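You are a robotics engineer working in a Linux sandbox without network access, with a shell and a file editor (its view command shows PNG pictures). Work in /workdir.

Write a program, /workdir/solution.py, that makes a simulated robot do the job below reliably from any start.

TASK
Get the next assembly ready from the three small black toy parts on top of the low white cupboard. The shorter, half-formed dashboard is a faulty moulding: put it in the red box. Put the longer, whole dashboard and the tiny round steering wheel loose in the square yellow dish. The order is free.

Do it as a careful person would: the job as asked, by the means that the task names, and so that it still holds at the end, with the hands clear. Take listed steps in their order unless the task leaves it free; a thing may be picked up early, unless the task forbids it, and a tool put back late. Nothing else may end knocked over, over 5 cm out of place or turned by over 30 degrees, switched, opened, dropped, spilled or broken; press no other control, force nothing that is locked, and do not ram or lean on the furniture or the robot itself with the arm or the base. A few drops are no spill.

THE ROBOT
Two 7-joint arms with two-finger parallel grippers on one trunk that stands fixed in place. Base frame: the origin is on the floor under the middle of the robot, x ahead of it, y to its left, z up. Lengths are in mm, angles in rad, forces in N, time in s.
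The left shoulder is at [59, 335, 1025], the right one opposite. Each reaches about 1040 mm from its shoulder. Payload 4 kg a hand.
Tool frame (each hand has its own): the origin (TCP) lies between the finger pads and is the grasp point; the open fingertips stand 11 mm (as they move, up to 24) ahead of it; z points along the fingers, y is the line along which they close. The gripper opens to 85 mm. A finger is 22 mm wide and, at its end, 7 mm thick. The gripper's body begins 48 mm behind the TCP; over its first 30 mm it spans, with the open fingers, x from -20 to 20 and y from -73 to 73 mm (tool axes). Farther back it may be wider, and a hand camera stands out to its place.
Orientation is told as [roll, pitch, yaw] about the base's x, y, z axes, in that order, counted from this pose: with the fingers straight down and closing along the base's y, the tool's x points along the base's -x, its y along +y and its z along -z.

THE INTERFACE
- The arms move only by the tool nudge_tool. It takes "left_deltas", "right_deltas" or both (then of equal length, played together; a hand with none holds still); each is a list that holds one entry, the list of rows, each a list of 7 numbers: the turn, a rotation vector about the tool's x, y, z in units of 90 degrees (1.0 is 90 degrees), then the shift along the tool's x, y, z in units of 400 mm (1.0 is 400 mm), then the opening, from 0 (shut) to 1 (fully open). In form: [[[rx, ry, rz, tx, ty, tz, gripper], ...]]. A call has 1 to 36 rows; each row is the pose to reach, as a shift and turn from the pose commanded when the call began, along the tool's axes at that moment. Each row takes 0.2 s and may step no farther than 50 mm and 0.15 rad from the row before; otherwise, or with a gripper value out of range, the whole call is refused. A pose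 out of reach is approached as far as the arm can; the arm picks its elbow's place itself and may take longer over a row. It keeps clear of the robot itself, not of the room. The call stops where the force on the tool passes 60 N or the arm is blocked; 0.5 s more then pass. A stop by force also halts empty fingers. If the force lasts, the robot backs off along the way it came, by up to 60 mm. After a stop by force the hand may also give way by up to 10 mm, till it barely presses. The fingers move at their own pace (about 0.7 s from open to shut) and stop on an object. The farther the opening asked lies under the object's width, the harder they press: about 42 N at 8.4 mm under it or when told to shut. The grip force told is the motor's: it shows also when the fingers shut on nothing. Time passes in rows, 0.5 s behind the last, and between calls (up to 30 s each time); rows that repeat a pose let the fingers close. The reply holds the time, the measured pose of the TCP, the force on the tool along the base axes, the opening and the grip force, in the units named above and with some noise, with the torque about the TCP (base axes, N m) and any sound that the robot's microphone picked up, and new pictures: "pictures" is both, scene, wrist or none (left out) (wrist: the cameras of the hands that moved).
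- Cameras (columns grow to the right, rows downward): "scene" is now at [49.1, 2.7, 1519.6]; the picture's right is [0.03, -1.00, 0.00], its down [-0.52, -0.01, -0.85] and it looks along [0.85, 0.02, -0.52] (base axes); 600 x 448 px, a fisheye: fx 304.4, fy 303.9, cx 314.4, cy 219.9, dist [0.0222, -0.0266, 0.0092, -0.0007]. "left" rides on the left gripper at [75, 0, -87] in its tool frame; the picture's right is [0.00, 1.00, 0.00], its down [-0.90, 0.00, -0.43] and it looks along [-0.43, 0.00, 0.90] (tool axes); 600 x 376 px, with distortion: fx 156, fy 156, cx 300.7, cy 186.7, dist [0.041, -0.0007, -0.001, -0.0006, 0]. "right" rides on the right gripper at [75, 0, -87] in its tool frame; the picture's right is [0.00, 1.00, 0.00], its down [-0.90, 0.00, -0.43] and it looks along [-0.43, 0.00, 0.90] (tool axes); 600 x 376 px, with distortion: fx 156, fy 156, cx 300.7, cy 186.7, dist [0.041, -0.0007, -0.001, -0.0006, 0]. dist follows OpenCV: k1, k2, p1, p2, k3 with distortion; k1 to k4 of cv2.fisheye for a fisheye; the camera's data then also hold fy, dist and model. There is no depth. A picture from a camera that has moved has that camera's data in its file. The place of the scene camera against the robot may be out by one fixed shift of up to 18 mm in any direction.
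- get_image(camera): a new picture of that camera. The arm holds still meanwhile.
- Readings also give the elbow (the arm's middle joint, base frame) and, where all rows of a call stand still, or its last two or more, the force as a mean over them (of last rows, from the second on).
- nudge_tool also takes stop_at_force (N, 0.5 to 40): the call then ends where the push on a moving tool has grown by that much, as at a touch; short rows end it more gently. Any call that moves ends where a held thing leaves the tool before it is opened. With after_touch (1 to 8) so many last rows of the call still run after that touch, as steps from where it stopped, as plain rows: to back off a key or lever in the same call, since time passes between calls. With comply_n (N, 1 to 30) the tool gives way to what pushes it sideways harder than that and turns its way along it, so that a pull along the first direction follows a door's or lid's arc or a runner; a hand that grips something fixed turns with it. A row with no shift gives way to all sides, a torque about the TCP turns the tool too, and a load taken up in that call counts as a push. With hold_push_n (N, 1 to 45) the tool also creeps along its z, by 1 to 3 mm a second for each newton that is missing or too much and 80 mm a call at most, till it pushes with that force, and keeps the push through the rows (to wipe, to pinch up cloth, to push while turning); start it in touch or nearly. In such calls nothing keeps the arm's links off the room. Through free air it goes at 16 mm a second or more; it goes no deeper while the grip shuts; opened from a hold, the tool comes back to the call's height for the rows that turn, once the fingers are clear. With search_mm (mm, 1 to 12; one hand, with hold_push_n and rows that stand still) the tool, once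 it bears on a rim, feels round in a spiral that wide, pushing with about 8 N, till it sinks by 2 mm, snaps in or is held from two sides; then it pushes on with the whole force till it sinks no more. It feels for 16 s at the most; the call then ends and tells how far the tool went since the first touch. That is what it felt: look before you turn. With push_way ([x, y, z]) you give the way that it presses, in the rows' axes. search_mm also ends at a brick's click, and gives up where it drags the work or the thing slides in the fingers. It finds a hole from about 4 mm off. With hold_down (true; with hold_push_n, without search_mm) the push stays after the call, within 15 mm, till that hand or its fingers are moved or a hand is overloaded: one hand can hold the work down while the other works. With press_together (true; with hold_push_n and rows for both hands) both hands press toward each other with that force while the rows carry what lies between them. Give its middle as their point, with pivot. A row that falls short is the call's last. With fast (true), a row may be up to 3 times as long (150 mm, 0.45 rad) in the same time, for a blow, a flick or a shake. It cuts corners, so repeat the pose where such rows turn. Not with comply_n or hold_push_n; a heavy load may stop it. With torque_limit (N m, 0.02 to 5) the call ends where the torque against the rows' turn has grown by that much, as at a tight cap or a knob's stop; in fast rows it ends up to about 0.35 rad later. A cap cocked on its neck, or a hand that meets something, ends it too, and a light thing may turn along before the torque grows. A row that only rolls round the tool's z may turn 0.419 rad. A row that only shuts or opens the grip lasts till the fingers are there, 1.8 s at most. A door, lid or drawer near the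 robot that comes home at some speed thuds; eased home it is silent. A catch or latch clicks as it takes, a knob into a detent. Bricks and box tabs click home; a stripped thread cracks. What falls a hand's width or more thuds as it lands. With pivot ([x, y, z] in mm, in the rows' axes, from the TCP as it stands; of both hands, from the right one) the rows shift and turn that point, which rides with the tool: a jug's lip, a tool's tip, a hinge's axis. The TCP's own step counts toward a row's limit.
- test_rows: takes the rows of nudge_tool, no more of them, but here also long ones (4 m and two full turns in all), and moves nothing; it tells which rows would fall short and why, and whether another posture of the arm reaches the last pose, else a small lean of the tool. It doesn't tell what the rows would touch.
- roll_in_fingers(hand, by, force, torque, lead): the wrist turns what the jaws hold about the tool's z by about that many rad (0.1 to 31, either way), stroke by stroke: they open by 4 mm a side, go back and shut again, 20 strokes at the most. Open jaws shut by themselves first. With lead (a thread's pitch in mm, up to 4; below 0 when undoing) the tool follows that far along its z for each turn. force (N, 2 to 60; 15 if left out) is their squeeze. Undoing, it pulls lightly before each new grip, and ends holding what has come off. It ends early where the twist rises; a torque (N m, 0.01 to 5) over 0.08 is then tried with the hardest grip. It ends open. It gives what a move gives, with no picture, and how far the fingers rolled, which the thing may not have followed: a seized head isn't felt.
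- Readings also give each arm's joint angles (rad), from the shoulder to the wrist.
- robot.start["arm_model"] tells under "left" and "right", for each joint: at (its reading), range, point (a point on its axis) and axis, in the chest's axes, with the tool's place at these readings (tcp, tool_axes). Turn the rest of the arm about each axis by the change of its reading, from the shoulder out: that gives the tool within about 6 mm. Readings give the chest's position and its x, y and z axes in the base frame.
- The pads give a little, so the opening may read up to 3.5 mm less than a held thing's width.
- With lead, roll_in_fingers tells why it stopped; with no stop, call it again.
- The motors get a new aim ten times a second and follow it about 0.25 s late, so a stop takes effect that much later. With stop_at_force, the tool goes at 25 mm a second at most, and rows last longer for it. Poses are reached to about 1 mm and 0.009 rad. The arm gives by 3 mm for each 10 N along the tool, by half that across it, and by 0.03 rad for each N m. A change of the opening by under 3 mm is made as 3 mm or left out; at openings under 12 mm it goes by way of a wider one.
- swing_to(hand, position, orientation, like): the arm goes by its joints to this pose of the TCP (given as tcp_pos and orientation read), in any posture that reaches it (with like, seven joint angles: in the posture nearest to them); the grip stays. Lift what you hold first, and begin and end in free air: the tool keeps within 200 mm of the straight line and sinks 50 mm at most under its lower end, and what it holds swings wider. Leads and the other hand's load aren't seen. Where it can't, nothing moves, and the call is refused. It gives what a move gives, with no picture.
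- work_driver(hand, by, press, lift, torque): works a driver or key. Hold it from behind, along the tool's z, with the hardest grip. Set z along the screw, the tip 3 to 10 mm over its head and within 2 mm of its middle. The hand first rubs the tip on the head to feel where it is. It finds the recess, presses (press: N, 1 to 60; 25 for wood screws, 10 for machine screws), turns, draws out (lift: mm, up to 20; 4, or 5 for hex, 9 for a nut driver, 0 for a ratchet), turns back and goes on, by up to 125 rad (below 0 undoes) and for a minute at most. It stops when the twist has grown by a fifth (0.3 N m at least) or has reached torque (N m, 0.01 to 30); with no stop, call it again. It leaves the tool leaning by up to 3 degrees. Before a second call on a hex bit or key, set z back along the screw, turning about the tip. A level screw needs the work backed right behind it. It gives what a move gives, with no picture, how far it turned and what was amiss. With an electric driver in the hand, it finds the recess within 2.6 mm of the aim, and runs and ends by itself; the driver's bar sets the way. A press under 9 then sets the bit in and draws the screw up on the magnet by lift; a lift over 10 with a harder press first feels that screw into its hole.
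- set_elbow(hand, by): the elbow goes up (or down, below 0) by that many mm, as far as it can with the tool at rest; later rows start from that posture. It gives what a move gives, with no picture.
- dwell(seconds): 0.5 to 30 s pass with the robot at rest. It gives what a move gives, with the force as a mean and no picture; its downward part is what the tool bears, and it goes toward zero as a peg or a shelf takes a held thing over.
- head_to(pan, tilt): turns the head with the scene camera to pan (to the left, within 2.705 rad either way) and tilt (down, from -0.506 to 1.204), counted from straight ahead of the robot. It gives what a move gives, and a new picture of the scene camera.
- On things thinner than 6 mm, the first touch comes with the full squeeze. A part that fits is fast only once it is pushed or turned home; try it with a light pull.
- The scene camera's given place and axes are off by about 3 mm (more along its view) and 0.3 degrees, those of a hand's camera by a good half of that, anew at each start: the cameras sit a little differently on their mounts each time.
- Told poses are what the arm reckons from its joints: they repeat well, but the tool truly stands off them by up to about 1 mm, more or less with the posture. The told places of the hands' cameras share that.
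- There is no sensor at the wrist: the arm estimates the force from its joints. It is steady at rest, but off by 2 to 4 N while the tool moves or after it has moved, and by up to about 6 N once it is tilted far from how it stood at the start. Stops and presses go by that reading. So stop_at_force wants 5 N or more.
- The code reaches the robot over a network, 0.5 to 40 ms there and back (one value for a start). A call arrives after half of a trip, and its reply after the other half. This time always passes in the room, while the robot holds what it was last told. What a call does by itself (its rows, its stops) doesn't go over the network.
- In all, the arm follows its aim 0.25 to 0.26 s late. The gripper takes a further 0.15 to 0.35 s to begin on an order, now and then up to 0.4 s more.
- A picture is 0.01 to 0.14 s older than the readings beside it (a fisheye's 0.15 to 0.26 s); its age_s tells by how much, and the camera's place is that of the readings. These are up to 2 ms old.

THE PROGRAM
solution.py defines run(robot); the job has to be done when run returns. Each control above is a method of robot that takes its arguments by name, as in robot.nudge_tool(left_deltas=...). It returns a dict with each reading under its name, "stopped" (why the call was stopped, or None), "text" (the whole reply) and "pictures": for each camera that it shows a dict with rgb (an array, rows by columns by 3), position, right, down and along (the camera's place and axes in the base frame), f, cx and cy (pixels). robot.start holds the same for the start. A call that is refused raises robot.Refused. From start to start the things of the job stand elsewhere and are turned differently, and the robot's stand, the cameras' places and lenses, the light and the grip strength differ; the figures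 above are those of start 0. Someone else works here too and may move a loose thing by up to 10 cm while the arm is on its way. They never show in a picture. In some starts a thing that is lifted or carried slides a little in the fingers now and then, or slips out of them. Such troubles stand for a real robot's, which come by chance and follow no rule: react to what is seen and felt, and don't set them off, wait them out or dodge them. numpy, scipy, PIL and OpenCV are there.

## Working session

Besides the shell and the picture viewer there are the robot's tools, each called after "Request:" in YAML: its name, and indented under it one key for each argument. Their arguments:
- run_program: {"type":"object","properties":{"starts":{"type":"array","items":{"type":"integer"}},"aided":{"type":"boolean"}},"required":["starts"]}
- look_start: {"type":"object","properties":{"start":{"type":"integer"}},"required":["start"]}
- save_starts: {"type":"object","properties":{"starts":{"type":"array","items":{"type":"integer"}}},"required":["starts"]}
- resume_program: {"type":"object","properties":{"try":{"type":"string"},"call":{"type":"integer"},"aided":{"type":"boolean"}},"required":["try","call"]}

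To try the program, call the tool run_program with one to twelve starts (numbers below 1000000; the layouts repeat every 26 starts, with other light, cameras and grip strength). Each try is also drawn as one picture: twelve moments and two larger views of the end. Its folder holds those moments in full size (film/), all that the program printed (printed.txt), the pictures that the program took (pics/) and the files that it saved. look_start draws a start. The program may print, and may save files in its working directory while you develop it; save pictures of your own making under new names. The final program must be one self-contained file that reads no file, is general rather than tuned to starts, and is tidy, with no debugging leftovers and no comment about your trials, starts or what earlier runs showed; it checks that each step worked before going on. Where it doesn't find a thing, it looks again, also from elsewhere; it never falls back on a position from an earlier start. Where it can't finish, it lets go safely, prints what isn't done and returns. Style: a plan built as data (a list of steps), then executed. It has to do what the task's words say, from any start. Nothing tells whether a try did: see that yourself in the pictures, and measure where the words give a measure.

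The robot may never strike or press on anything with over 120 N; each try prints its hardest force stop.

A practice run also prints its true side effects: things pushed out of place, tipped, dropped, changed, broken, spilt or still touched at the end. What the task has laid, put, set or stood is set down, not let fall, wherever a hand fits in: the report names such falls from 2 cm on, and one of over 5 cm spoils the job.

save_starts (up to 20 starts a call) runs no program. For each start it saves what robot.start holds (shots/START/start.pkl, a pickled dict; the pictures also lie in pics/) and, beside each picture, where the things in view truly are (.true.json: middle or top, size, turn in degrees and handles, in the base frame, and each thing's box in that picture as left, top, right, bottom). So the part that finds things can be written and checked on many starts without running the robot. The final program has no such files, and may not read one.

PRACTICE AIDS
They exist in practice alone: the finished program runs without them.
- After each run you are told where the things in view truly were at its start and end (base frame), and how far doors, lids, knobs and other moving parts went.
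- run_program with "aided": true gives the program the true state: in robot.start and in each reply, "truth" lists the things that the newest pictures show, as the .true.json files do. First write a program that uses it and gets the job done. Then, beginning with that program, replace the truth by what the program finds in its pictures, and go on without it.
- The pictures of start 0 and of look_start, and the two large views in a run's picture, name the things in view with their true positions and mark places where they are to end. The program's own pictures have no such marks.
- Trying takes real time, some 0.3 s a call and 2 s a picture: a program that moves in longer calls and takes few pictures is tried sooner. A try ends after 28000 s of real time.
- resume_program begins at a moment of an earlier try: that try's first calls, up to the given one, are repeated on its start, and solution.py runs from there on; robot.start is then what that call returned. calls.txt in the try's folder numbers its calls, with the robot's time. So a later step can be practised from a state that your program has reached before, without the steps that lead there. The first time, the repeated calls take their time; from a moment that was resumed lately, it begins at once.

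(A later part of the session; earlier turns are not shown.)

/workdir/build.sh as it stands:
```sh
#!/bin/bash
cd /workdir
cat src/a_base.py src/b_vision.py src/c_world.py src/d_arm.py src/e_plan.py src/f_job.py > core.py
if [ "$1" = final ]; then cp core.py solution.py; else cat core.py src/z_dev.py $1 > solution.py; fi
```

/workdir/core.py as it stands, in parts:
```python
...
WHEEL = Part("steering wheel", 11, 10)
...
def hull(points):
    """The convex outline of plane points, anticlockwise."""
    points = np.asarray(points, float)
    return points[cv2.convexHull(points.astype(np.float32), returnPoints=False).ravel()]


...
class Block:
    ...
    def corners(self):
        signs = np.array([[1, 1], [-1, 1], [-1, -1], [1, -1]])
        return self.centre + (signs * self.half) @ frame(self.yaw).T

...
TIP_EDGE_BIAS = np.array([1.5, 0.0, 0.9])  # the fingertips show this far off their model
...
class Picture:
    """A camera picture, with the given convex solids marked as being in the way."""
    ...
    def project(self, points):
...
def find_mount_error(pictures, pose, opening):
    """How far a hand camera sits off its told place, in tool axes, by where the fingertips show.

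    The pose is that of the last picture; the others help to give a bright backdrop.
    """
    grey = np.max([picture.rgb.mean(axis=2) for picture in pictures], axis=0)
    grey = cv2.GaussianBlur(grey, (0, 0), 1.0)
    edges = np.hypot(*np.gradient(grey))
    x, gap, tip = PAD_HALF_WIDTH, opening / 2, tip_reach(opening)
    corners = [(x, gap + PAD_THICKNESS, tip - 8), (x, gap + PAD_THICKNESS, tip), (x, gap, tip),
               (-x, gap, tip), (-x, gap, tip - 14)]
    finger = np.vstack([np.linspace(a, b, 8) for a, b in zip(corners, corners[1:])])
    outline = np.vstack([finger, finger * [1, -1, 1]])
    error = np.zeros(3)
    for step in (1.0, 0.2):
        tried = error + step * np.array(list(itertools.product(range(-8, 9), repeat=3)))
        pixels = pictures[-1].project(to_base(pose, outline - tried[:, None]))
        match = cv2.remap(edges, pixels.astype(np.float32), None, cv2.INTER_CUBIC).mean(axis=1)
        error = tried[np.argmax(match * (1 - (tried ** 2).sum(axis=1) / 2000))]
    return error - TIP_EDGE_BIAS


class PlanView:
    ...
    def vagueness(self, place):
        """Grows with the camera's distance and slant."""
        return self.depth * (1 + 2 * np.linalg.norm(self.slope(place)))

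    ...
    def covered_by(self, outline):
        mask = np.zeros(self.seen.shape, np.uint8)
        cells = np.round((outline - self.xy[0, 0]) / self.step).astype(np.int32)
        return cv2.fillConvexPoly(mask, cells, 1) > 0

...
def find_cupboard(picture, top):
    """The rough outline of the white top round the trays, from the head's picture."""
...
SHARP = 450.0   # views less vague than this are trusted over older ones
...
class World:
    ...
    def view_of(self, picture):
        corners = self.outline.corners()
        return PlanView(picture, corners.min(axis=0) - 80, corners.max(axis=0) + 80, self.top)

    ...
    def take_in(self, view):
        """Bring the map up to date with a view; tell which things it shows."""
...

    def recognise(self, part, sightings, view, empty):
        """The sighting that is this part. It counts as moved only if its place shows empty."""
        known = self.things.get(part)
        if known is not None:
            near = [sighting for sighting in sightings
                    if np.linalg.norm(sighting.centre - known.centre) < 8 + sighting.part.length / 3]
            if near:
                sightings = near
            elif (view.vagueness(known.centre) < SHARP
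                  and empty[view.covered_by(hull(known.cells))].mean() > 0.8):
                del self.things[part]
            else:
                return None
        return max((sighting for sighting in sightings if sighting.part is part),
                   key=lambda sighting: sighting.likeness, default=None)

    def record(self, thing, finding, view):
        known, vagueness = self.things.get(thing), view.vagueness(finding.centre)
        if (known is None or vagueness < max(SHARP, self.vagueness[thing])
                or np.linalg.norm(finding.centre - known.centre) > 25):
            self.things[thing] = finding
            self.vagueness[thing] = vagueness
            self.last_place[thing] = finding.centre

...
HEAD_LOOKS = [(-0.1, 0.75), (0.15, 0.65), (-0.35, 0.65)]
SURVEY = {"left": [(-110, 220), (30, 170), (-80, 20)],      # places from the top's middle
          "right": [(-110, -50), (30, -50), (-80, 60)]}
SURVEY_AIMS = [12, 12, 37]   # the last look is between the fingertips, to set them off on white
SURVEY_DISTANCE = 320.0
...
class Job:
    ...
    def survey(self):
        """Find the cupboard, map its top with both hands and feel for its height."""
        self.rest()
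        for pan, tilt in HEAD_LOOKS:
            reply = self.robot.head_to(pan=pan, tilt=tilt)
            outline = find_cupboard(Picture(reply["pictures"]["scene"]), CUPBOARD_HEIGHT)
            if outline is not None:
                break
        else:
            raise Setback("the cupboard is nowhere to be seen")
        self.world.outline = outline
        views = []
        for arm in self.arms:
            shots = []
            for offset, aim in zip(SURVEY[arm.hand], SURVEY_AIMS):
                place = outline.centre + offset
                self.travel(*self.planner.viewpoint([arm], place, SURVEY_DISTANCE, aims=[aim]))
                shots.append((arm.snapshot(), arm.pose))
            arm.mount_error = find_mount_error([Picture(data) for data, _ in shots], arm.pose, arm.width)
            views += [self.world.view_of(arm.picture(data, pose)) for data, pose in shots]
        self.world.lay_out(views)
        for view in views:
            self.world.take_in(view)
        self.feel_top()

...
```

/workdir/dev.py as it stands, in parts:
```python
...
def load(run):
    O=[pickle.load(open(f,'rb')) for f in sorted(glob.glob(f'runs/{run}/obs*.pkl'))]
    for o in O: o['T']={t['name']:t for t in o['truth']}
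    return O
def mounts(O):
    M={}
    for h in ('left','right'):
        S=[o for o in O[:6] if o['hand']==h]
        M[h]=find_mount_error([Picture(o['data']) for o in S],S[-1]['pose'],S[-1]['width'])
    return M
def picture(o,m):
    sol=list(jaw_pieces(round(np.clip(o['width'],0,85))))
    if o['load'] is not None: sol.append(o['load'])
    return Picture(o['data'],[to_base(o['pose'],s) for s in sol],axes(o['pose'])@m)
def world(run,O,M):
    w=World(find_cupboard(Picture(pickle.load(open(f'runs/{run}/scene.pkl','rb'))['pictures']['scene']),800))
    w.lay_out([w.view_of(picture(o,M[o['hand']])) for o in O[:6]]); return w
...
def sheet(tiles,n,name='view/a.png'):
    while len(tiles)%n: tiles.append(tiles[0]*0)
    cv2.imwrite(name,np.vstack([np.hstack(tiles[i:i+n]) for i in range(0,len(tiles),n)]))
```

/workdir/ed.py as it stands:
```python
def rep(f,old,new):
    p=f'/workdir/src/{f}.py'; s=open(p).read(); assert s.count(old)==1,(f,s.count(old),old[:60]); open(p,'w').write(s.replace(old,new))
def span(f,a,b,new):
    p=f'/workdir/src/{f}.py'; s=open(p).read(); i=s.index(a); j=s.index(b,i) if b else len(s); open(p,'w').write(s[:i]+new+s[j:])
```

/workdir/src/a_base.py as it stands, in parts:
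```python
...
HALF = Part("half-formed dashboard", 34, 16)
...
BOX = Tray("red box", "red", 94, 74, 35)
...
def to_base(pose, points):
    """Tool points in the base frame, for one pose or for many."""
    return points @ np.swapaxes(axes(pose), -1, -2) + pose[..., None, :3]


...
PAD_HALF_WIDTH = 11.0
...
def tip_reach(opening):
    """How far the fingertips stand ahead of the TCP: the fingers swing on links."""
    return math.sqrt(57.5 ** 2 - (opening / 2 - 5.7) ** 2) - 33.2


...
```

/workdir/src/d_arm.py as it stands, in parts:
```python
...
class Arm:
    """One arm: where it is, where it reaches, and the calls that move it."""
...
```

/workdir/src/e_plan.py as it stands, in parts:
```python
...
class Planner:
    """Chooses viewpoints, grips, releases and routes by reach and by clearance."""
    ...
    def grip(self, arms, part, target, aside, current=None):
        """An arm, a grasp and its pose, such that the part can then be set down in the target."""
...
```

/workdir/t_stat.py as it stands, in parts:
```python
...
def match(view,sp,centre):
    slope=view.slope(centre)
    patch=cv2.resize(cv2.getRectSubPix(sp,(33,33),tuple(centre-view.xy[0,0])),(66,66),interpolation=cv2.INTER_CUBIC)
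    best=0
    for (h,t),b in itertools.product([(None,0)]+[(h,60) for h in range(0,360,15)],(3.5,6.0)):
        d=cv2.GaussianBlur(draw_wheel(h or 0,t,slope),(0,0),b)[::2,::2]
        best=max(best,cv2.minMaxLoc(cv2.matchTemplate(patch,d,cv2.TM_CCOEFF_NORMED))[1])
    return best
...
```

View /workdir/view/a.png

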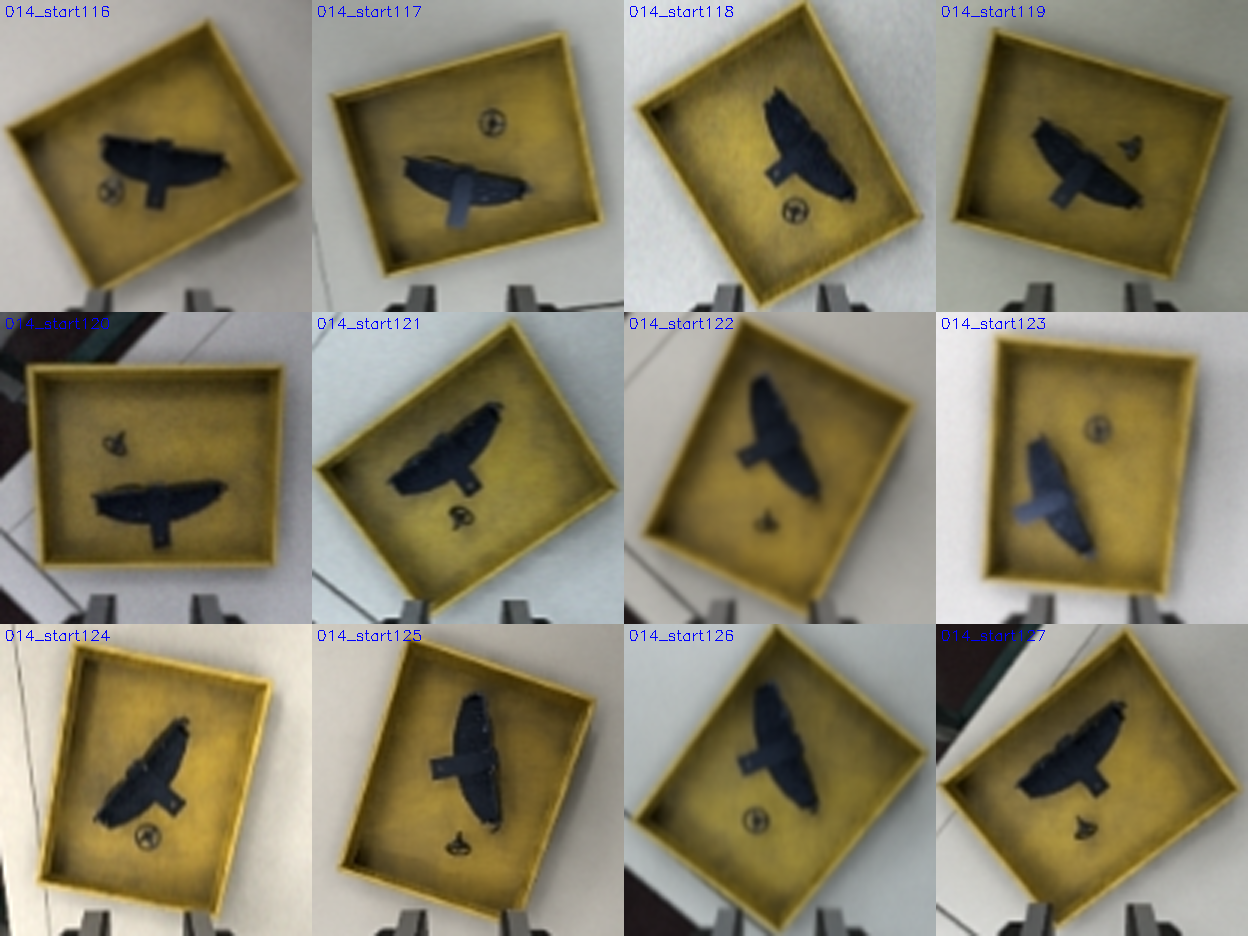

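Request:
run_program:
  starts: [128,129,40,66,1003,2517,30311,77777,123456,250001,500009,987654]
  aided: true

```text
start 128: the program ran to its end; ended at 341 s after 212 calls; force stops 0; side effects: none; picture: runs/015_start128/film.png
truly, at the start (base frame, mm): half-moulded toy dashboard middle [782.0, 27.0, 807.0], turned 0.0 degrees; red reject box middle [938.0, -62.0, 817.0], turned -129.0 degrees; bare toy dashboard middle [687.0, -63.0, 806.0], turned -89.0 degrees; yellow weighing dish middle [745.0, 140.0, 810.0], turned 82.0 degrees
truly, at the end (base frame, mm): half-moulded toy dashboard middle [782.0, 27.0, 807.0], turned 0.0 degrees; red reject box middle [870.0, -65.0, 817.0], turned -129.0 degrees; bare toy dashboard middle [738.0, 131.0, 808.0], turned -122.0 degrees; yellow weighing dish middle [743.0, 134.0, 810.0], turned 81.0 degrees; toy steering wheel middle [739.0, 152.0, 805.0], turned 104.0 degrees; lot card middle [610.0, 560.0, 761.0], turned -94.0 degrees
truly, parts that move: left supply cupboard door turns from 0 (shut) to 108 (open) degrees: 0 at the start, 0 to 0 on the way, 0 at the end; right supply cupboard door turns from 0 (shut) to 108 (open) degrees: 0 at the start, 0 to 0 on the way, 0 at the end; fume fan vanes turns from 0 (shut) to 180 (open) degrees: 0 at the start, 0 to 0 on the way, 0 at the end
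Setback: the whole dashboard is nowhere to be seen.
Setback: no room to take the half-formed dashboard to the red box.
Setback: the whole dashboard is nowhere to be seen.
Setback: no room to take the half-formed dashboard to the red box.
Setback: the whole dashboard is nowhere to be seen.
Setback: no room to take the half-formed dashboard to the red box.
Not done: the whole dashboard was not seen in the yellow dish.
Not done: the half-formed dashboard was not seen in the red box.
clock 340.9 pics 76 elbow [-378, 1174]

start 129: the program ran to its end; ended at 163 s after 84 calls; force stops 0; side effects: none; picture: runs/015_start129/film.png
truly, at the start (base frame, mm): half-moulded toy dashboard middle [732.0, -73.0, 807.0], turned 0.0 degrees; red reject box middle [779.0, -245.0, 817.0], turned -42.0 degrees; bare toy dashboard middle [637.0, -163.0, 806.0], turned -89.0 degrees; yellow weighing dish middle [704.0, 190.0, 810.0], turned 174.0 degrees
truly, at the end (base frame, mm): half-moulded toy dashboard middle [775.0, -255.0, 809.0], turned -27.0 degrees; red reject box middle [779.0, -245.0, 817.0], turned -42.0 degrees; bare toy dashboard middle [732.0, 189.0, 808.0], turned 45.0 degrees; yellow weighing dish middle [704.0, 190.0, 810.0], turned 174.0 degrees; toy steering wheel middle [690.0, 190.0, 805.0], turned -5.0 degrees; lot card middle [560.0, 460.0, 761.0], turned -94.0 degrees
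truly, parts that move: left supply cupboard door turns from 0 (shut) to 108 (open) degrees: 0 at the start, 0 to 0 on the way, 0 at the end
Done: every part was seen lying in its place.
clock 163.3 pics 21 elbow [-418, 1155]

start 40: the program ran to its end; ended at 130 s after 78 calls; force stops 0; side effects: none; picture: runs/015_start40/film.png
truly, at the start (base frame, mm): half-moulded toy dashboard middle [732.0, -23.0, 807.0], turned 0.0 degrees; red reject box middle [861.0, -42.0, 817.0], turned 64.0 degrees; bare toy dashboard middle [637.0, -113.0, 806.0], turned -89.0 degrees; yellow weighing dish middle [640.0, 124.0, 810.0], turned 68.0 degrees
truly, at the end (base frame, mm): half-moulded toy dashboard middle [868.0, -53.0, 809.0], turned 19.0 degrees; red reject box middle [861.0, -42.0, 817.0], turned 64.0 degrees; bare toy dashboard middle [648.0, 118.0, 808.0], turned -111.0 degrees; yellow weighing dish middle [640.0, 124.0, 810.0], turned 68.0 degrees; lot card middle [560.0, 510.0, 761.0], turned -94.0 degrees
truly, parts that move: left supply cupboard door turns from 0 (shut) to 108 (open) degrees: 0 at the start, 0 to 0 on the way, 0 at the end; right supply cupboard door turns from 0 (shut) to 108 (open) degrees: 0 at the start, 0 to 0 on the way, 0 at the end
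Done: every part was seen lying in its place.
clock 130.2 pics 20 elbow [-334, 1194]

start 66: the program ran to its end; ended at 133 s after 78 calls; force stops 0; side effects: none; picture: runs/015_start66/film.png
truly, at the start (base frame, mm): half-moulded toy dashboard middle [732.0, -22.0, 807.0], turned 0.0 degrees; red reject box middle [861.0, -42.0, 817.0], turned 64.0 degrees; bare toy dashboard middle [637.0, -113.0, 806.0], turned -89.0 degrees; yellow weighing dish middle [640.0, 124.0, 810.0], turned 68.0 degrees; lot card middle [560.0, 510.0, 761.0], turned -94.0 degrees; tape dispenser middle [840.0, 170.0, 836.0], turned -80.0 degrees; parts bin middle [740.0, -350.0, 862.0], turned -93.0 degrees
truly, at the end (base frame, mm): half-moulded toy dashboard middle [875.0, -46.0, 809.0], turned 24.0 degrees; red reject box middle [861.0, -42.0, 817.0], turned 64.0 degrees; bare toy dashboard middle [626.0, 119.0, 808.0], turned -78.0 degrees; yellow weighing dish middle [640.0, 124.0, 810.0], turned 68.0 degrees; lot card middle [560.0, 510.0, 761.0], turned -94.0 degrees
truly, parts that move: left supply cupboard door turns from 0 (shut) to 108 (open) degrees: 0 at the start, 0 to 0 on the way, 0 at the end; right supply cupboard door turns from 0 (shut) to 108 (open) degrees: 0 at the start, 0 to 0 on the way, 0 at the end
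Done: every part was seen lying in its place.
clock 132.9 pics 20 elbow [-462, 1158]

start 1003: the program ran to its end; ended at 131 s after 79 calls; force stops 0; side effects: none; picture: runs/015_start1003/film.png
truly, at the start (base frame, mm): half-moulded toy dashboard middle [782.0, -72.0, 807.0], turned 0.0 degrees; red reject box middle [867.0, -202.0, 817.0], turned 123.0 degrees; bare toy dashboard middle [687.0, -163.0, 806.0], turned -89.0 degrees; yellow weighing dish middle [748.0, 47.0, 810.0], turned -76.0 degrees
truly, at the end (base frame, mm): half-moulded toy dashboard middle [872.0, -215.0, 809.0], turned 9.0 degrees; red reject box middle [866.0, -202.0, 817.0], turned 123.0 degrees; bare toy dashboard middle [733.0, 41.0, 808.0], turned -83.0 degrees; yellow weighing dish middle [748.0, 47.0, 810.0], turned -76.0 degrees; lot card middle [610.0, 460.0, 761.0], turned -94.0 degrees
truly, parts that move: left supply cupboard door turns from 0 (shut) to 108 (open) degrees: 0 at the start, 0 to 0 on the way, 0 at the end; right supply cupboard door turns from 0 (shut) to 108 (open) degrees: 0 at the start, 0 to 0 on the way, 0 at the end
Done: every part was seen lying in its place.
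clock 130.8 pics 20 elbow [-459, 1167]

start 2517: the program ran to its end; ended at 127 s after 78 calls; force stops 0; side effects: none; picture: runs/015_start2517/film.png
truly, at the start (base frame, mm): half-moulded toy dashboard middle [832.0, -73.0, 807.0], turned 0.0 degrees; red reject box middle [945.0, -58.0, 817.0], turned -179.0 degrees; bare toy dashboard middle [737.0, -163.0, 806.0], turned -89.0 degrees; yellow weighing dish middle [772.0, 61.0, 810.0], turned 11.0 degrees
truly, at the end (base frame, mm): half-moulded toy dashboard middle [965.0, -65.0, 809.0], turned 20.0 degrees; red reject box middle [945.0, -58.0, 817.0], turned -179.0 degrees; bare toy dashboard middle [773.0, 61.0, 808.0], turned -116.0 degrees; yellow weighing dish middle [772.0, 61.0, 810.0], turned 11.0 degrees; toy steering wheel middle [754.0, 51.0, 805.0], turned 128.0 degrees; lot card middle [660.0, 460.0, 761.0], turned -94.0 degrees
truly, parts that move: left supply cupboard door turns from 0 (shut) to 108 (open) degrees: 0 at the start, 0 to 0 on the way, 0 at the end; right supply cupboard door turns from 0 (shut) to 108 (open) degrees: 0 at the start, 0 to 0 on the way, 0 at the end
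Done: every part was seen lying in its place.
clock 126.6 pics 20 elbow [-369, 1146]

start 30311: the program ran to its end; ended at 130 s after 80 calls; force stops 0; side effects: none; picture: runs/015_start30311/film.png
truly, at the start (base frame, mm): half-moulded toy dashboard middle [832.0, -73.0, 807.0], turned 0.0 degrees; red reject box middle [945.0, -58.0, 817.0], turned -179.0 degrees; bare toy dashboard middle [737.0, -163.0, 806.0], turned -89.0 degrees; yellow weighing dish middle [772.0, 61.0, 810.0], turned 11.0 degrees
truly, at the end (base frame, mm): half-moulded toy dashboard middle [970.0, -63.0, 809.0], turned 32.0 degrees; red reject box middle [945.0, -58.0, 817.0], turned -179.0 degrees; bare toy dashboard middle [779.0, 60.0, 808.0], turned -133.0 degrees; yellow weighing dish middle [772.0, 61.0, 810.0], turned 11.0 degrees; toy steering wheel middle [752.0, 54.0, 805.0], turned 174.0 degrees; lot card middle [660.0, 460.0, 761.0], turned -94.0 degrees
truly, parts that move: left supply cupboard door turns from 0 (shut) to 108 (open) degrees: 0 at the start, 0 to 0 on the way, 0 at the end; right supply cupboard door turns from 0 (shut) to 108 (open) degrees: 0 at the start, 0 to 0 on the way, 0 at the end
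Done: every part was seen lying in its place.
clock 129.6 pics 21 elbow [-436, 1143]

start 77777: the program ran to its end; ended at 134 s after 79 calls; force stops 0; side effects: none; picture: runs/015_start77777/film.png
truly, at the start (base frame, mm): half-moulded toy dashboard middle [782.0, -23.0, 807.0], turned 0.0 degrees; red reject box middle [892.0, -163.0, 817.0], turned 70.0 degrees; bare toy dashboard middle [687.0, -113.0, 806.0], turned -89.0 degrees; yellow weighing dish middle [667.0, 241.0, 810.0], turned -43.0 degrees
truly, at the end (base frame, mm): half-moulded toy dashboard middle [898.0, -174.0, 809.0], turned 13.0 degrees; red reject box middle [892.0, -163.0, 817.0], turned 70.0 degrees; bare toy dashboard middle [675.0, 244.0, 808.0], turned -41.0 degrees; yellow weighing dish middle [667.0, 241.0, 810.0], turned -43.0 degrees; toy steering wheel middle [648.0, 242.0, 805.0], turned 145.0 degrees; lot card middle [610.0, 510.0, 761.0], turned -94.0 degrees
truly, parts that move: left supply cupboard door turns from 0 (shut) to 108 (open) degrees: 0 at the start, 0 to 0 on the way, 0 at the end; right supply cupboard door turns from 0 (shut) to 108 (open) degrees: 0 at the start, 0 to 0 on the way, 0 at the end
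Done: every part was seen lying in its place.
clock 133.7 pics 20 elbow [-399, 1191]

start 123456: the program ran to its end; ended at 136 s after 83 calls; force stops 0; side effects: none; picture: runs/015_start123456/film.png
truly, at the start (base frame, mm): half-moulded toy dashboard middle [732.0, 27.0, 807.0], turned 0.0 degrees; red reject box middle [733.0, -96.0, 817.0], turned -150.0 degrees; bare toy dashboard middle [637.0, -63.0, 806.0], turned -89.0 degrees; yellow weighing dish middle [611.0, 112.0, 810.0], turned -121.0 degrees; parts bin middle [740.0, -300.0, 862.0], turned -93.0 degrees
truly, at the end (base frame, mm): red reject box middle [733.0, -96.0, 817.0], turned -150.0 degrees; bare toy dashboard middle [612.0, 109.0, 808.0], turned -118.0 degrees; yellow weighing dish middle [611.0, 112.0, 810.0], turned -121.0 degrees; toy steering wheel middle [595.0, 98.0, 805.0], turned -114.0 degrees; lot card middle [560.0, 560.0, 761.0], turned -94.0 degrees
truly, parts that move: left supply cupboard door turns from 0 (shut) to 108 (open) degrees: 0 at the start, 0 to 0 on the way, 0 at the end; right supply cupboard door turns from 0 (shut) to 108 (open) degrees: 0 at the start, 0 to 0 on the way, 0 at the end
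Done: every part was seen lying in its place.
clock 135.6 pics 21 elbow [-427, 1175]

start 250001: the program ran to its end; ended at 131 s after 80 calls; force stops 0; side effects: none; picture: runs/015_start250001/film.png
truly, at the start (base frame, mm): half-moulded toy dashboard middle [782.0, -23.0, 807.0], turned 0.0 degrees; red reject box middle [892.0, -163.0, 817.0], turned 70.0 degrees; bare toy dashboard middle [687.0, -113.0, 806.0], turned -89.0 degrees; yellow weighing dish middle [667.0, 241.0, 810.0], turned -43.0 degrees
truly, at the end (base frame, mm): half-moulded toy dashboard middle [899.0, -173.0, 809.0], turned 10.0 degrees; red reject box middle [892.0, -163.0, 817.0], turned 70.0 degrees; bare toy dashboard middle [671.0, 239.0, 808.0], turned -37.0 degrees; yellow weighing dish middle [667.0, 241.0, 810.0], turned -43.0 degrees; toy steering wheel middle [647.0, 241.0, 805.0], turned 167.0 degrees; lot card middle [610.0, 510.0, 761.0], turned -94.0 degrees
truly, parts that move: left supply cupboard door turns from 0 (shut) to 108 (open) degrees: 0 at the start, 0 to 0 on the way, 0 at the end; right supply cupboard door turns from 0 (shut) to 108 (open) degrees: 0 at the start, 0 to 0 on the way, 0 at the end
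Done: every part was seen lying in its place.
clock 130.5 pics 20 elbow [-374, 1184]

start 500009: the program ran to its end; ended at 131 s after 77 calls; force stops 0; side effects: none; picture: runs/015_start500009/film.png
truly, at the start (base frame, mm): half-moulded toy dashboard middle [732.0, 28.0, 807.0], turned 0.0 degrees; red reject box middle [855.0, -12.0, 817.0], turned 17.0 degrees; bare toy dashboard middle [637.0, -63.0, 806.0], turned -89.0 degrees; yellow weighing dish middle [613.0, 206.0, 810.0], turned -7.0 degrees
truly, at the end (base frame, mm): half-moulded toy dashboard middle [866.0, -18.0, 809.0], turned 23.0 degrees; red reject box middle [855.0, -12.0, 817.0], turned 17.0 degrees; bare toy dashboard middle [619.0, 207.0, 808.0], turned -120.0 degrees; yellow weighing dish middle [613.0, 206.0, 810.0], turned -7.0 degrees; lot card middle [560.0, 560.0, 761.0], turned -94.0 degrees
truly, parts that move: left supply cupboard door turns from 0 (shut) to 108 (open) degrees: 0 at the start, 0 to 0 on the way, 0 at the end; right supply cupboard door turns from 0 (shut) to 108 (open) degrees: 0 at the start, 0 to 0 on the way, 0 at the end
Done: every part was seen lying in its place.
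clock 130.9 pics 20 elbow [-343, 1183]

start 987654: the program ran to its end; ended at 143 s after 80 calls; force stops 0; side effects: none; picture: runs/015_start987654/film.png
truly, at the start (base frame, mm): half-moulded toy dashboard middle [782.0, 27.0, 807.0], turned 0.0 degrees; red reject box middle [898.0, 6.0, 817.0], turned -80.0 degrees; bare toy dashboard middle [687.0, -63.0, 806.0], turned -89.0 degrees; yellow weighing dish middle [658.0, 250.0, 810.0], turned 18.0 degrees
truly, at the end (base frame, mm): red reject box middle [898.0, 6.0, 817.0], turned -80.0 degrees; bare toy dashboard middle [651.0, 269.0, 808.0], turned -166.0 degrees; yellow weighing dish middle [658.0, 250.0, 810.0], turned 18.0 degrees; toy steering wheel middle [648.0, 240.0, 805.0], turned 2.0 degrees
truly, parts that move: left supply cupboard door turns from 0 (shut) to 108 (open) degrees: 0 at the start, 0 to 0 on the way, 0 at the end; right supply cupboard door turns from 0 (shut) to 108 (open) degrees: 0 at the start, 0 to 0 on the way, 0 at the end
Done: every part was seen lying in its place.
clock 142.8 pics 20 elbow [-335, 1157]
```

```bash
cd /workdir && sed -n 22,75p runs/015_start128/log.txt | cut -c1-200; cat t_tray.py
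```

```text
  mv r [627, 1, 834, 30, 13, 8] err [-0.3, 0.0, 0.0] 0.0 w 20.1 F [0, 1, 1] q6 0.737 el [356, -215, 1301] 
  mv r [627, 1, 871, 30, 13, 8] err [0.5, -0.3, 0.4] 0.1 w 20.1 F [0, 1, 2] q6 0.82 el [344, -222, 1315] 
top 800.1719774838194 mount [[7.3, 5.2, -9.7], [2.1, -2.0, -6.9]]
  mv r [797, -40, 892, 21, 23, 9] err [0.1, 0.1, -0.6] 0.4 w 20.1 F [-1, 1, 1] q6 0.913 el [406, -231, 1243] 
see 6 | stee [850, -7] None e[1.0, 2.4] | yell [747, 137] 82 e[1.7, -3.0] | half [782, 36] 92.0 e[0.1, 9.1] | red  [942, -61] 52 e[4.1, 1.3]
grip steering wheel 3.6 ('right', 24, 11, [844, -8, 829, 15, 31, 8]) 0.3s
  mv r [801, -20, 871, 15, 31, 8] err [-0.0, 0.4, -0.0] 0.4 w 23.9 F [-1, 2, 2] q6 0.627 el [389, -205, 1256] 
see 7 | stee [849, -7] None e[0.4, 1.5] | yell [747, 137] 82 e[1.7, -3.0] | red  [942, -61] 52 e[4.1, 1.3]
grip steering wheel 3.6 ('right', 24, 11, [844, -9, 829, 15, 31, 8]) 0.3s
  mv r [844, -9, 871, 15, 31, 8] err [-0.3, -0.6, -0.9] 0.3 w 23.9 F [0, 2, 1] q6 0.792 el [416, -197, 1206] 
  mv r [844, -9, 829, 15, 31, 8] err [0.0, -0.1, 0.3] 0.5 w 23.9 F [0, 2, 2] q6 0.712 el [422, -191, 1189] 
  mv r [844, -9, 829, 15, 31, 8] err [0.0, 0.1, 0.0] 0.0 w 11.0 F [0, 2, 2] q6 0.712 el [422, -191, 1189] 
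  mv r [844, -9, 874, 15, 31, 8] err [-0.3, 0.4, 0.6] 0.0 w 11.0 F [-1, 2, 1] q6 0.805 el [414, -194, 1207] 
  mv r [740, 146, 874, 37, 26, 19] err [0.3, -0.6, -1.6] 0.3 w 11.0 F [0, 1, 1] q6 0.719 el [384, -153, 1226] 
see 8 | yell [745, 143] 82 e[0.1, 2.6] | red  [942, -61] 52 e[4.1, 1.3]
  mv r [738, 151, 874, 37, 26, 19] err [-0.5, 0.4, 0.5] 0.2 w 11.0 F [0, 0, 0] q6 0.731 el [383, -148, 1224] 
  mv r [738, 151, 832, 37, 26, 19] err [-0.3, 0.2, -0.8] 0.4 w 11.0 F [0, 1, 0] q6 0.639 el [393, -149, 1207] 
  mv r [738, 152, 831, 37, 26, 19] err [-0.2, -0.1, 1.3] 0.0 w 20.5 F [0, 1, 0] q6 0.641 el [393, -149, 1208] 
  mv r [738, 152, 872, 37, 26, 19] err [0.5, 0.0, -0.0] 0.1 w 20.5 F [0, 2, 2] q6 0.717 el [386, -153, 1223] 
set_down True
  mv r [699, 122, 897, 35, 16, 12] err [-0.0, 0.3, 0.2] 0.6 w 20.5 F [2, 1, 1] q6 1.096 el [381, -147, 1227] 
see 9 | stee [742, 158] 75 e[0.8, -0.4] | yell [747, 143] 81 e[2.0, 2.9] | half [782, 36] 92.0 e[0.1, 9.1] | red  [942, -61] 52 e[4.1, 1.3]
  mv r [648, -81, 902, 23, 14, 6] err [-1.1, -0.5, 0.3] 0.2 w 20.5 F [0, 1, 1] q6 0.859 el [333, -263, 1338] 
see 10 | yell [747, 143] 81 e[2.0, 2.9] | whol [693, -58] 0.0 e[5.7, 4.9] | half [782, 36] 92.0 e[0.1, 9.1]
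grip whole dashboard 6.1 ('left', 70, 53, [693, -59, 825, 0, 16, 0]) 3.2s
  mv r [330, -360, 1050, 0, 0, 0] err [0.3, 1.7, 1.1] 0.2 w 20.5 F [0, 1, 0] q6 1.304 el [29, -328, 1444] 
  mv l [661, -59, 864, 0, 16, 0] err [0.1, 0.4, 0.5] 0.5 w 70.3 F [1, 0, 0] q6 1.044 el [351, 138, 1261] 
see 11 | yell [747, 143] 81 e[2.0, 2.9] | whol [694, -65] 0.0 e[7.2, -1.6] | half [792, 35] 90.0 e[9.6, 8.2]
grip whole dashboard 5.1 ('left', 72, 55, [695, -66, 825, 0, 16, 0]) 2.3s
  mv l [695, -66, 863, 0, 16, 0] err [0.4, -0.0, 0.0] 0.6 w 73.3 F [0, 1, 2] q6 1.143 el [371, 129, 1225] 
  mv l [695, -66, 825, 0, 16, 0] err [-0.1, 0.4, 0.2] 0.4 w 73.3 F [0, 0, 3] q6 1.058 el [376, 126, 1213] 
  mv l [695, -65, 825, 0, 16, 0] err [-0.1, -0.4, -0.1] 0.3 w 52.1 F [1, -2, 2] q6 1.066 el [377, 126, 1212] 
  mv l [695, -66, 870, 0, 16, 0] err [-0.5, -0.1, -0.1] 0.0 w 52.1 F [2, 0, 2] q6 1.162 el [370, 129, 1227] 
  mv l [758, 141, 870, -9, 16, -2] err [-0.1, 0.5, 0.1] 0.3 w 52.1 F [1, -2, 3] q6 0.979 el [400, 272, 1266] 
see 12 | yell [741, 132] 85 e[-4.4, -8.0] | half [785, 23] 94.0 e[2.7, -4.2]
  mv l [741, 134, 875, -35, 32, -10] err [-0.6, -0.5, 0.3] 0.3 w 52.1 F [2, 1, 3] q6 0.346 el [356, 302, 1323] 
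  mv l [741, 134, 833, -35, 32, -10] err [0.2, 0.1, -0.5] 0.5 w 52.1 F [0, 1, 3] q6 0.251 el [373, 293, 1303] 
  mv l [741, 134, 832, -36, 32, -11] err [0.2, 0.0, 0.3] 0.0 w 61.6 F [0, 1, 3] q6 0.253 el [373, 293, 1303] 
  mv l [741, 134, 873, -36, 32, -11] err [-0.2, -0.2, -0.0] 0.0 w 61.6 F [1, 0, -1] q6 0.346 el [358, 304, 1321] 
set_down True
  mv l [700, 147, 902, -16, 14, -4] err [0.1, -0.4, 0.6] 0.5 w 20.1 F [0, 0, 2] q6 0.927 el [360, 298, 1318] 
see 13 | half [788, 23] 90.0 e[5.5, -3.6]
  mv l [695, 177, 906, -41, 8, -7] err [-0.2, 0.7, -0.2] 0.6 w 20.1 F [1, -2, 2] q6 1.115 el [380, 341, 1298] 
see 14 | half [786, 22] 94.0 e[3.8, -5.2]
  mv l [675, 122, 906, 9, 10, 2] err [0.4, -0.1, -0.0] 0.5 w 20.1 F [0, 1, 1] q6 1.098 el [356, 246, 1312] 
see 15 | half [791, 26] 92.0 e[9.3, -1.3]
  mv l [731, 135, 902, 10, 15, 3] err [0.2, -0.2, -0.4] 0.5 w 20.1 F [0, -1, 0] q6 1.073 el [377, 244, 1288] 
see 16 | half [788, 25] 90.0 e[6.4, -2.3] | red  [942, -61] 52 e[4.1, 1.3]
  mv l [583, 159, 902, -18, 14, -5] err [-0.3, -0.4, 0.6] 0.3 w 20.1 F [1, -1, 2] q6 0.707 el [285, 316, 1380] 
see 17
  mv l [733, 27, 902, -24, 14, -6] err [0.5, 0.4, 0.2] 0.3 w 20.1 F [0, 1, 3] q6 1.136 el [398, 227, 1253] 
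see 18 | yell [741, 132] 85 e[-2.4, -2.0] | half [786, 28] 92.0 e[3.8, 0.6] | red  [942, -61] 52 e[4.1, 1.3]
  mv l [731, 282, 902, -4, 15, -1] err [-0.4, 0.1, -0.5] 0.3 w 20.1 F [1, 1, 0] q6 0.932 el [364, 357, 1314] 
see 19 | yell [741, 132] 85 e[-2.4, -2.0]
from dev import *
tiles=[];t2=[]
for a in sys.argv[1:]:
    run,i,th=a.split(':'); i=int(i); th={'d':DISH,'b':BOX,'s':WHEEL,'h':HALF,'w':WHOLE}.get(th,th)
    O=load(run); M=mounts(O); w=world(run,O,M); o=O[i]
    c=np.array(eval(th) if isinstance(th,str) else next(p['T'][NAMES[th]]['centre'][:2] for p in O[i::-1] if NAMES[th] in p['T']))
    V=w.view_of(picture(o,M[o['hand']])); x,y=np.round(c-V.xy[0,0]).astype(int); sl=np.s_[y-70:y+70,x-70:x+70]
    G=[]; fw=core.find_wheels; ft=core.fit_wheel; F=[]
    core.find_wheels=lambda v,d,g:(G.append(g),fw(v,d,g))[1]; core.fit_wheel=lambda *a:(F.append(ft(*a)),F[-1])[1]
    sh=w.take_in(V); core.find_wheels=fw; core.fit_wheel=ft
    tiles.append(cv2.resize(bgr(V)[sl],None,fx=2,fy=2,interpolation=cv2.INTER_CUBIC)); d=specks(V.red)*G[0]
    print(a,[t.name[:4] for t in sh],[(p.centre.round().tolist(),round(p.likeness,2),p.back) for p in F])
    t2.append(cv2.resize((np.clip(np.dstack([G[0]*0.3,d*1.5,cv2.GaussianBlur(d,(0,0),3)>0.15]),0,1)*255).astype(np.uint8)[sl],None,fx=2,fy=2,interpolation=0))
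sheet(tiles+t2,len(tiles))
```

```bash
cd /workdir && cat > t_tip.py <<'EOF'
from dev import *
tiles=[]
for run in sys.argv[1:]:
  O=load(run); M=mounts(O); print(M)
  for i in (2,5):
    o=O[i]; P=picture(o,M[o['hand']]+TIP_EDGE_BIAS); P0=picture(o,TIP_EDGE_BIAS); op=o['width']
    x,gap,tip=PAD_HALF_WIDTH,op/2,tip_reach(op)
    c=np.array([(x,gap+7.5,tip-8),(x,gap+7.5,tip),(x,gap,tip),(-x,gap,tip),(-x,gap,tip-14)])
    for s in (-1,1):
        p=P.project(to_base(o['pose'],c*[1,s,1])); p0=P0.project(to_base(o['pose'],c*[1,s,1]))
        m=p0.mean(0).round(); t=cv2.getRectSubPix(P.rgb[...,::-1].copy(),(41,41),tuple(m)); t=cv2.resize(np.clip(t,0,255).astype(np.uint8),(328,328),interpolation=cv2.INTER_CUBIC)
        for q,col in ((p,(0,0,255)),(p0,(0,255,0))): cv2.polylines(t,[((q-m+20.5)*8).round().astype(np.int32)],False,col,1)
        cv2.putText(t,f"{i}{o['hand']}",(4,16),0,.5,(255,0,0)); tiles.append(t)
sheet(tiles,4)
EOF
python3 t_tip.py 015_start128; python3 - <<'EOF'
import cv2,glob,numpy as np
fs=sorted(glob.glob('/workdir/runs/015_start128/pics/*.png')); fs=[f for f in fs if 'scene' not in f and '/000' not in f]
a=cv2.imread('/workdir/view/a.png'); ims=[cv2.imread(fs[i]) for i in (2,5,13,15)]
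b=np.vstack([np.hstack(ims[:2]),np.hstack(ims[2:])]); cv2.imwrite('/workdir/view/a.png',np.vstack([a[:,:1312],np.pad(b,((0,0),(0,112),(0,0)))]))
EOF
for d in runs/015*; do echo $d $(grep '^top' $d/log.txt); done; grep -v '^  mv' runs/015_start128/log.txt | grep -B2 'grip half' | cut -c1-170
```

```text
{'left': array([ 7.3,  5.2, -9.7]), 'right': array([ 2.1, -2. , -6.9])}
runs/015_start1003 top 800.0944340082526 mount [[0.9, 1.0, -2.9], [0.3, -2.0, 2.7]]
runs/015_start123456 top 799.6847863507446 mount [[0.3, 0.4, -1.5], [1.5, -2.2, 5.3]]
runs/015_start128 top 800.1719774838194 mount [[7.3, 5.2, -9.7], [2.1, -2.0, -6.9]]
runs/015_start129 top 800.3695406876523 mount [[-4.5, 1.0, 1.9], [-0.7, -2.0, 2.5]]
runs/015_start250001 top 800.0799945053461 mount [[-2.1, 1.6, 2.1], [0.7, -2.0, 0.3]]
runs/015_start2517 top 799.9518781435071 mount [[0.3, 0.4, 1.7], [-3.1, 0.8, 1.9]]
runs/015_start30311 top 800.3856370765027 mount [[-0.9, -0.2, 0.3], [-1.1, -2.2, 3.1]]
runs/015_start40 top 799.8400355423776 mount [[-0.9, 0.6, 2.7], [-2.1, -0.2, 2.5]]
runs/015_start500009 top 800.0444340082524 mount [[1.3, -0.8, 1.3], [0.7, 2.4, -1.1]]
runs/015_start66 top 799.914420559529 mount [[0.5, -2.2, -1.1], [-0.3, 3.4, 1.9]]
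runs/015_start77777 top 799.1682126064042 mount [[-1.7, 1.4, 3.5], [1.5, 1.2, -0.3]]
runs/015_start987654 top 799.9394186385143 mount [[-1.3, 1.0, 2.3], [-0.7, 0.2, 2.1]]
see 29
see 30 | stee [742, 158] 75 e[2.8, 5.6] | yell [741, 141] 81 e[-2.1, 7.0] | half [784, 34] 92.0 e[1.7, 7.4] | red  [870, -58] 51 e[-0.3, 6.6]
grip half-formed dashboard inf None 0.1s
--
see 49
see 50 | yell [743, 141] 81 e[-0.1, 7.2] | half [784, 35] 90.0 e[2.1, 8.0] | red  [875, -65] 51 e[4.9, 0.5]
grip half-formed dashboard inf None 0.1s
--
see 69
see 70 | half [782, 27] 94.0 e[0.0, -0.3]
grip half-formed dashboard inf None 0.1s
```

View /workdir/view/a.png

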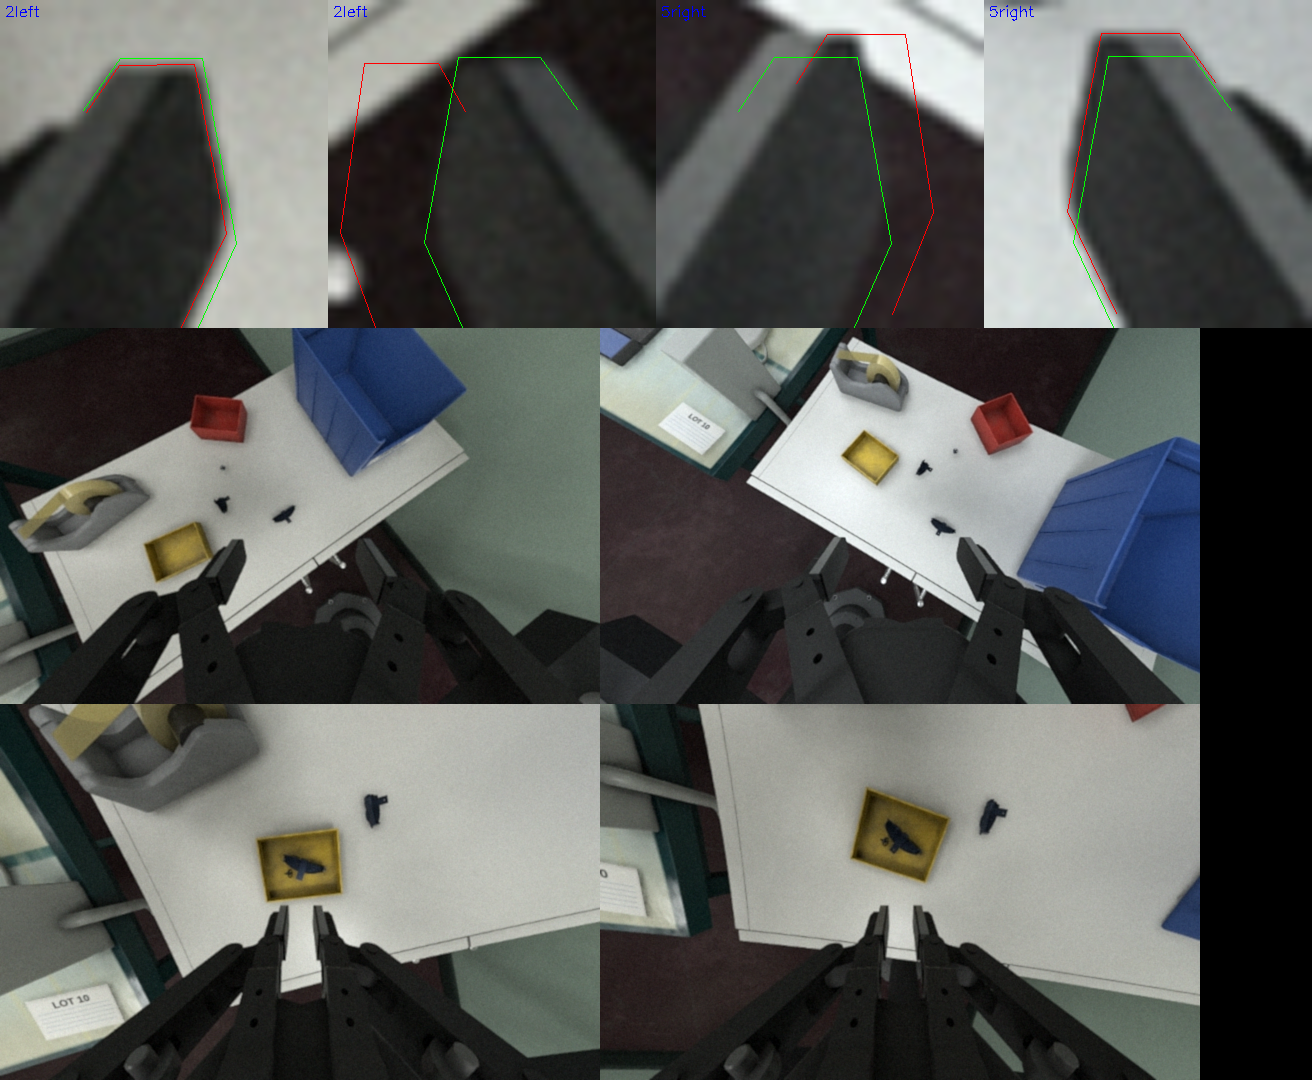

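```bash
cd /workdir && cat > /tmp/v.py <<'EOF'
import sys; sys.path.insert(0,'/workdir')
from dev import *
import t_plan
for r in sorted(glob.glob('runs/015*')):
    run=r[5:]; o=find_cupboard(Picture(pickle.load(open(f'runs/{run}/scene.pkl','rb'))['pictures']['scene']),800)
    O=load(run); M=mounts(O); w=world(run,O,M)
    print(run,(o.centre-w.outline.centre).round(),o.half.round(),round(o.yaw),w.outline.half.round(),[((b.centre-w.outline.centre).round().tolist(),b.half.round().tolist(),round(b.yaw)) for b in w.clutter])
run='015_start128'; O=load(run); M=mounts(O); w=world(run,O,M)
for o in O[:31]: w.take_in(w.view_of(picture(o,M[o['hand']])))
print({k.name:v.centre.round() for k,v in w.things.items()})
arms=[Arm(t_plan.rb,'left'),Arm(t_plan.rb,'right')]; P=Planner(w)
print(P.grip(arms,HALF,w.things[BOX],False)[0])
EOF
python3 /tmp/v.py
```

```text
015_start1003 [ 5. 12.] [212. 395.] 0 [398. 208.] [([44.0, -278.0], [116.0, 160.0], 90), ([121.0, 277.0], [46.0, 90.0], 9)]
015_start123456 [-52.  -5.] [390. 258.] 90 [400. 207.] [([47.0, -281.0], [115.0, 155.0], 90), ([122.0, 277.0], [48.0, 92.0], 10)]
015_start128 [-77.  -9.] [396. 283.] 90 [409. 219.] [([56.0, -287.0], [119.0, 157.0], 90), ([133.0, 301.0], [54.0, 99.0], 8)]
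015_start129 [ 5. 32.] [372. 210.] 90 [207. 399.] [([35.0, -277.0], [117.0, 153.0], 90), ([116.0, 278.0], [45.0, 90.0], 10)]
015_start250001 [-1. 11.] [212. 396.] 0 [398. 208.] [([42.0, -278.0], [115.0, 162.0], 90), ([121.0, 275.0], [45.0, 88.0], 11)]
015_start2517 [-14. -12.] [396. 212.] 90 [402. 207.] [([42.0, -281.0], [116.0, 160.0], 90), ([124.0, 277.0], [50.0, 92.0], 9)]
015_start30311 [-1. 11.] [396. 212.] 90 [206. 397.] [([41.0, -276.0], [116.0, 162.0], 90), ([121.0, 274.0], [49.0, 88.0], 9)]
015_start40 [-19.  13.] [394. 231.] 90 [398. 209.] [([47.0, -278.0], [116.0, 158.0], 90), ([123.0, 274.0], [45.0, 89.0], 10)]
015_start500009 [ -3. -21.] [396. 213.] 90 [401. 208.] [([41.0, -280.0], [116.0, 162.0], 90), ([122.0, 277.0], [45.0, 92.0], 9)]
015_start66 [-11. -15.] [227. 392.] 1 [209. 400.] [([47.0, -281.0], [114.0, 159.0], 90), ([124.0, 277.0], [44.0, 91.0], 9)]
015_start77777 [6. 8.] [210. 391.] 0 [394. 208.] [([40.0, -274.0], [114.0, 164.0], 90), ([121.0, 279.0], [45.0, 90.0], 10)]
015_start987654 [-37.  -7.] [238. 396.] 0 [400. 208.] [([45.0, -280.0], [157.0, 116.0], 0), ([121.0, 281.0], [50.0, 92.0], 12)]
{'yellow dish': array([741., 141.]), 'half-formed dashboard': array([784.,  34.]), 'red box': array([870., -58.]), 'whole dashboard': array([780.,  40.]), 'steering wheel': array([740., 159.])}
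inf
```

```bash
cd /workdir && cat > /tmp/e4.py <<'EOF'
import sys; sys.path.insert(0,'/workdir')
from ed import *
rep('b_vision','''        match = cv2.remap(edges, pixels.astype(np.float32), None, cv2.INTER_CUBIC).mean(axis=1)
        error = tried[np.argmax(match * (1 - (tried ** 2).sum(axis=1) / 2000))]
    return error - TIP_EDGE_BIAS
''','''        match = cv2.remap(edges, pixels.astype(np.float32), None, cv2.INTER_CUBIC)
        best = np.argmax(match.mean(axis=1) * (1 - (tried ** 2).sum(axis=1) / 2000))
        error, strengths = tried[best], match[best].reshape(2, -1).mean(axis=1)
    return error - TIP_EDGE_BIAS if strengths.min() > 0.5 * strengths.max() else np.zeros(3)
''')
rep('b_vision','''    The pose is that of the last picture; the others help to give a bright backdrop.
''','''    The pose is that of the last picture; the others help to give a bright backdrop.
    Unless both fingertips show clearly, the told place stands.
''')
span('f_job','SURVEY = {','SURVEY_AIMS','''SURVEY = {"left": [(-330, 220), (-190, 170), (-230, 100)],   # from the middle of the far edge
          "right": [(-330, -50), (-190, -50), (-230, 20)]}
''')
rep('f_job','''        self.world.outline = outline
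''','''        self.world.outline = outline
        far_edge = np.array([outline.corners()[:, 0].max(), outline.centre[1]])
''')
rep('f_job','place = outline.centre + offset','place = far_edge + offset')
span('c_world','    def recognise(','    def record(','''    def recognise(self, part, sightings, view, empty):
        """The sighting that is this part.

        It counts as gone only where a sharp view shows its place empty or,
        for a dashboard, taken by the other one.
        """
        known = self.things.get(part)
        own = [sighting for sighting in sightings if sighting.part is part]
        if known is not None:
            near = [sighting for sighting in sightings
                    if np.linalg.norm(sighting.centre - known.centre) < 8 + sighting.part.length / 3]
            replaced = part is not WHEEL and any(sighting.part is not WHEEL for sighting in near)
            if any(sighting in own for sighting in near):
                own = [sighting for sighting in own if sighting in near]
            elif view.vagueness(known.centre) < SHARP and (
                    replaced or empty[view.covered_by(hull(known.cells))].mean() > 0.8):
                del self.things[part]
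            else:
                return None
        return max(own, key=lambda sighting: sighting.likeness, default=None)

''')
EOF
python3 /tmp/e4.py && ./build.sh && cat > /tmp/v.py <<'EOF'
import sys; sys.path.insert(0,'/workdir')
import re
src=open('core.py').read().replace("return error - TIP_EDGE_BIAS if strengths","return (error - TIP_EDGE_BIAS).round(1), round(float(strengths.min()/strengths.max()),2) if 1 else 0 #")
exec(src)
import pickle,glob
for r in sorted(glob.glob('runs/01[245]*')):
    O=[pickle.load(open(f'{r}/obs{i:02d}.pkl','rb')) for i in range(6)]; out=[]
    for S in (O[:3],O[3:]): out.append(find_mount_error([Picture(o['data']) for o in S],S[-1]['pose'],S[-1]['width']))
    if min(x[1] for x in out)<0.75: print(r,out)
EOF
python3 /tmp/v.py
```

```text
runs/012_start104 [(array([-1.1, -0.2,  2.7]), 0.61), (array([-0.9, -1.6,  0.3]), 0.78)]
runs/012_start105 [(array([ 0.1,  1.2, -1.5]), 0.65), (array([-1.1, -3.8, -3.1]), 0.8)]
runs/012_start108 [(array([-0.7, -0.4,  1.1]), 0.61), (array([-1.9,  0.6, -1.9]), 0.75)]
runs/012_start109 [(array([ 2.3,  1.2, -3.3]), 0.31), (array([-0.1,  0.6, -1.3]), 0.94)]
runs/014_start127 [(array([ 1.7,  0. , -2.3]), 0.99), (array([-0.5, -2. ,  0.1]), 0.74)]
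runs/015_start128 [(array([ 7.3,  5.2, -9.7]), 0.43), (array([ 2.1, -2. , -6.9]), 0.46)]
runs/015_start30311 [(array([-0.9, -0.2,  0.3]), 0.85), (array([-1.1, -2.2,  3.1]), 0.74)]
```

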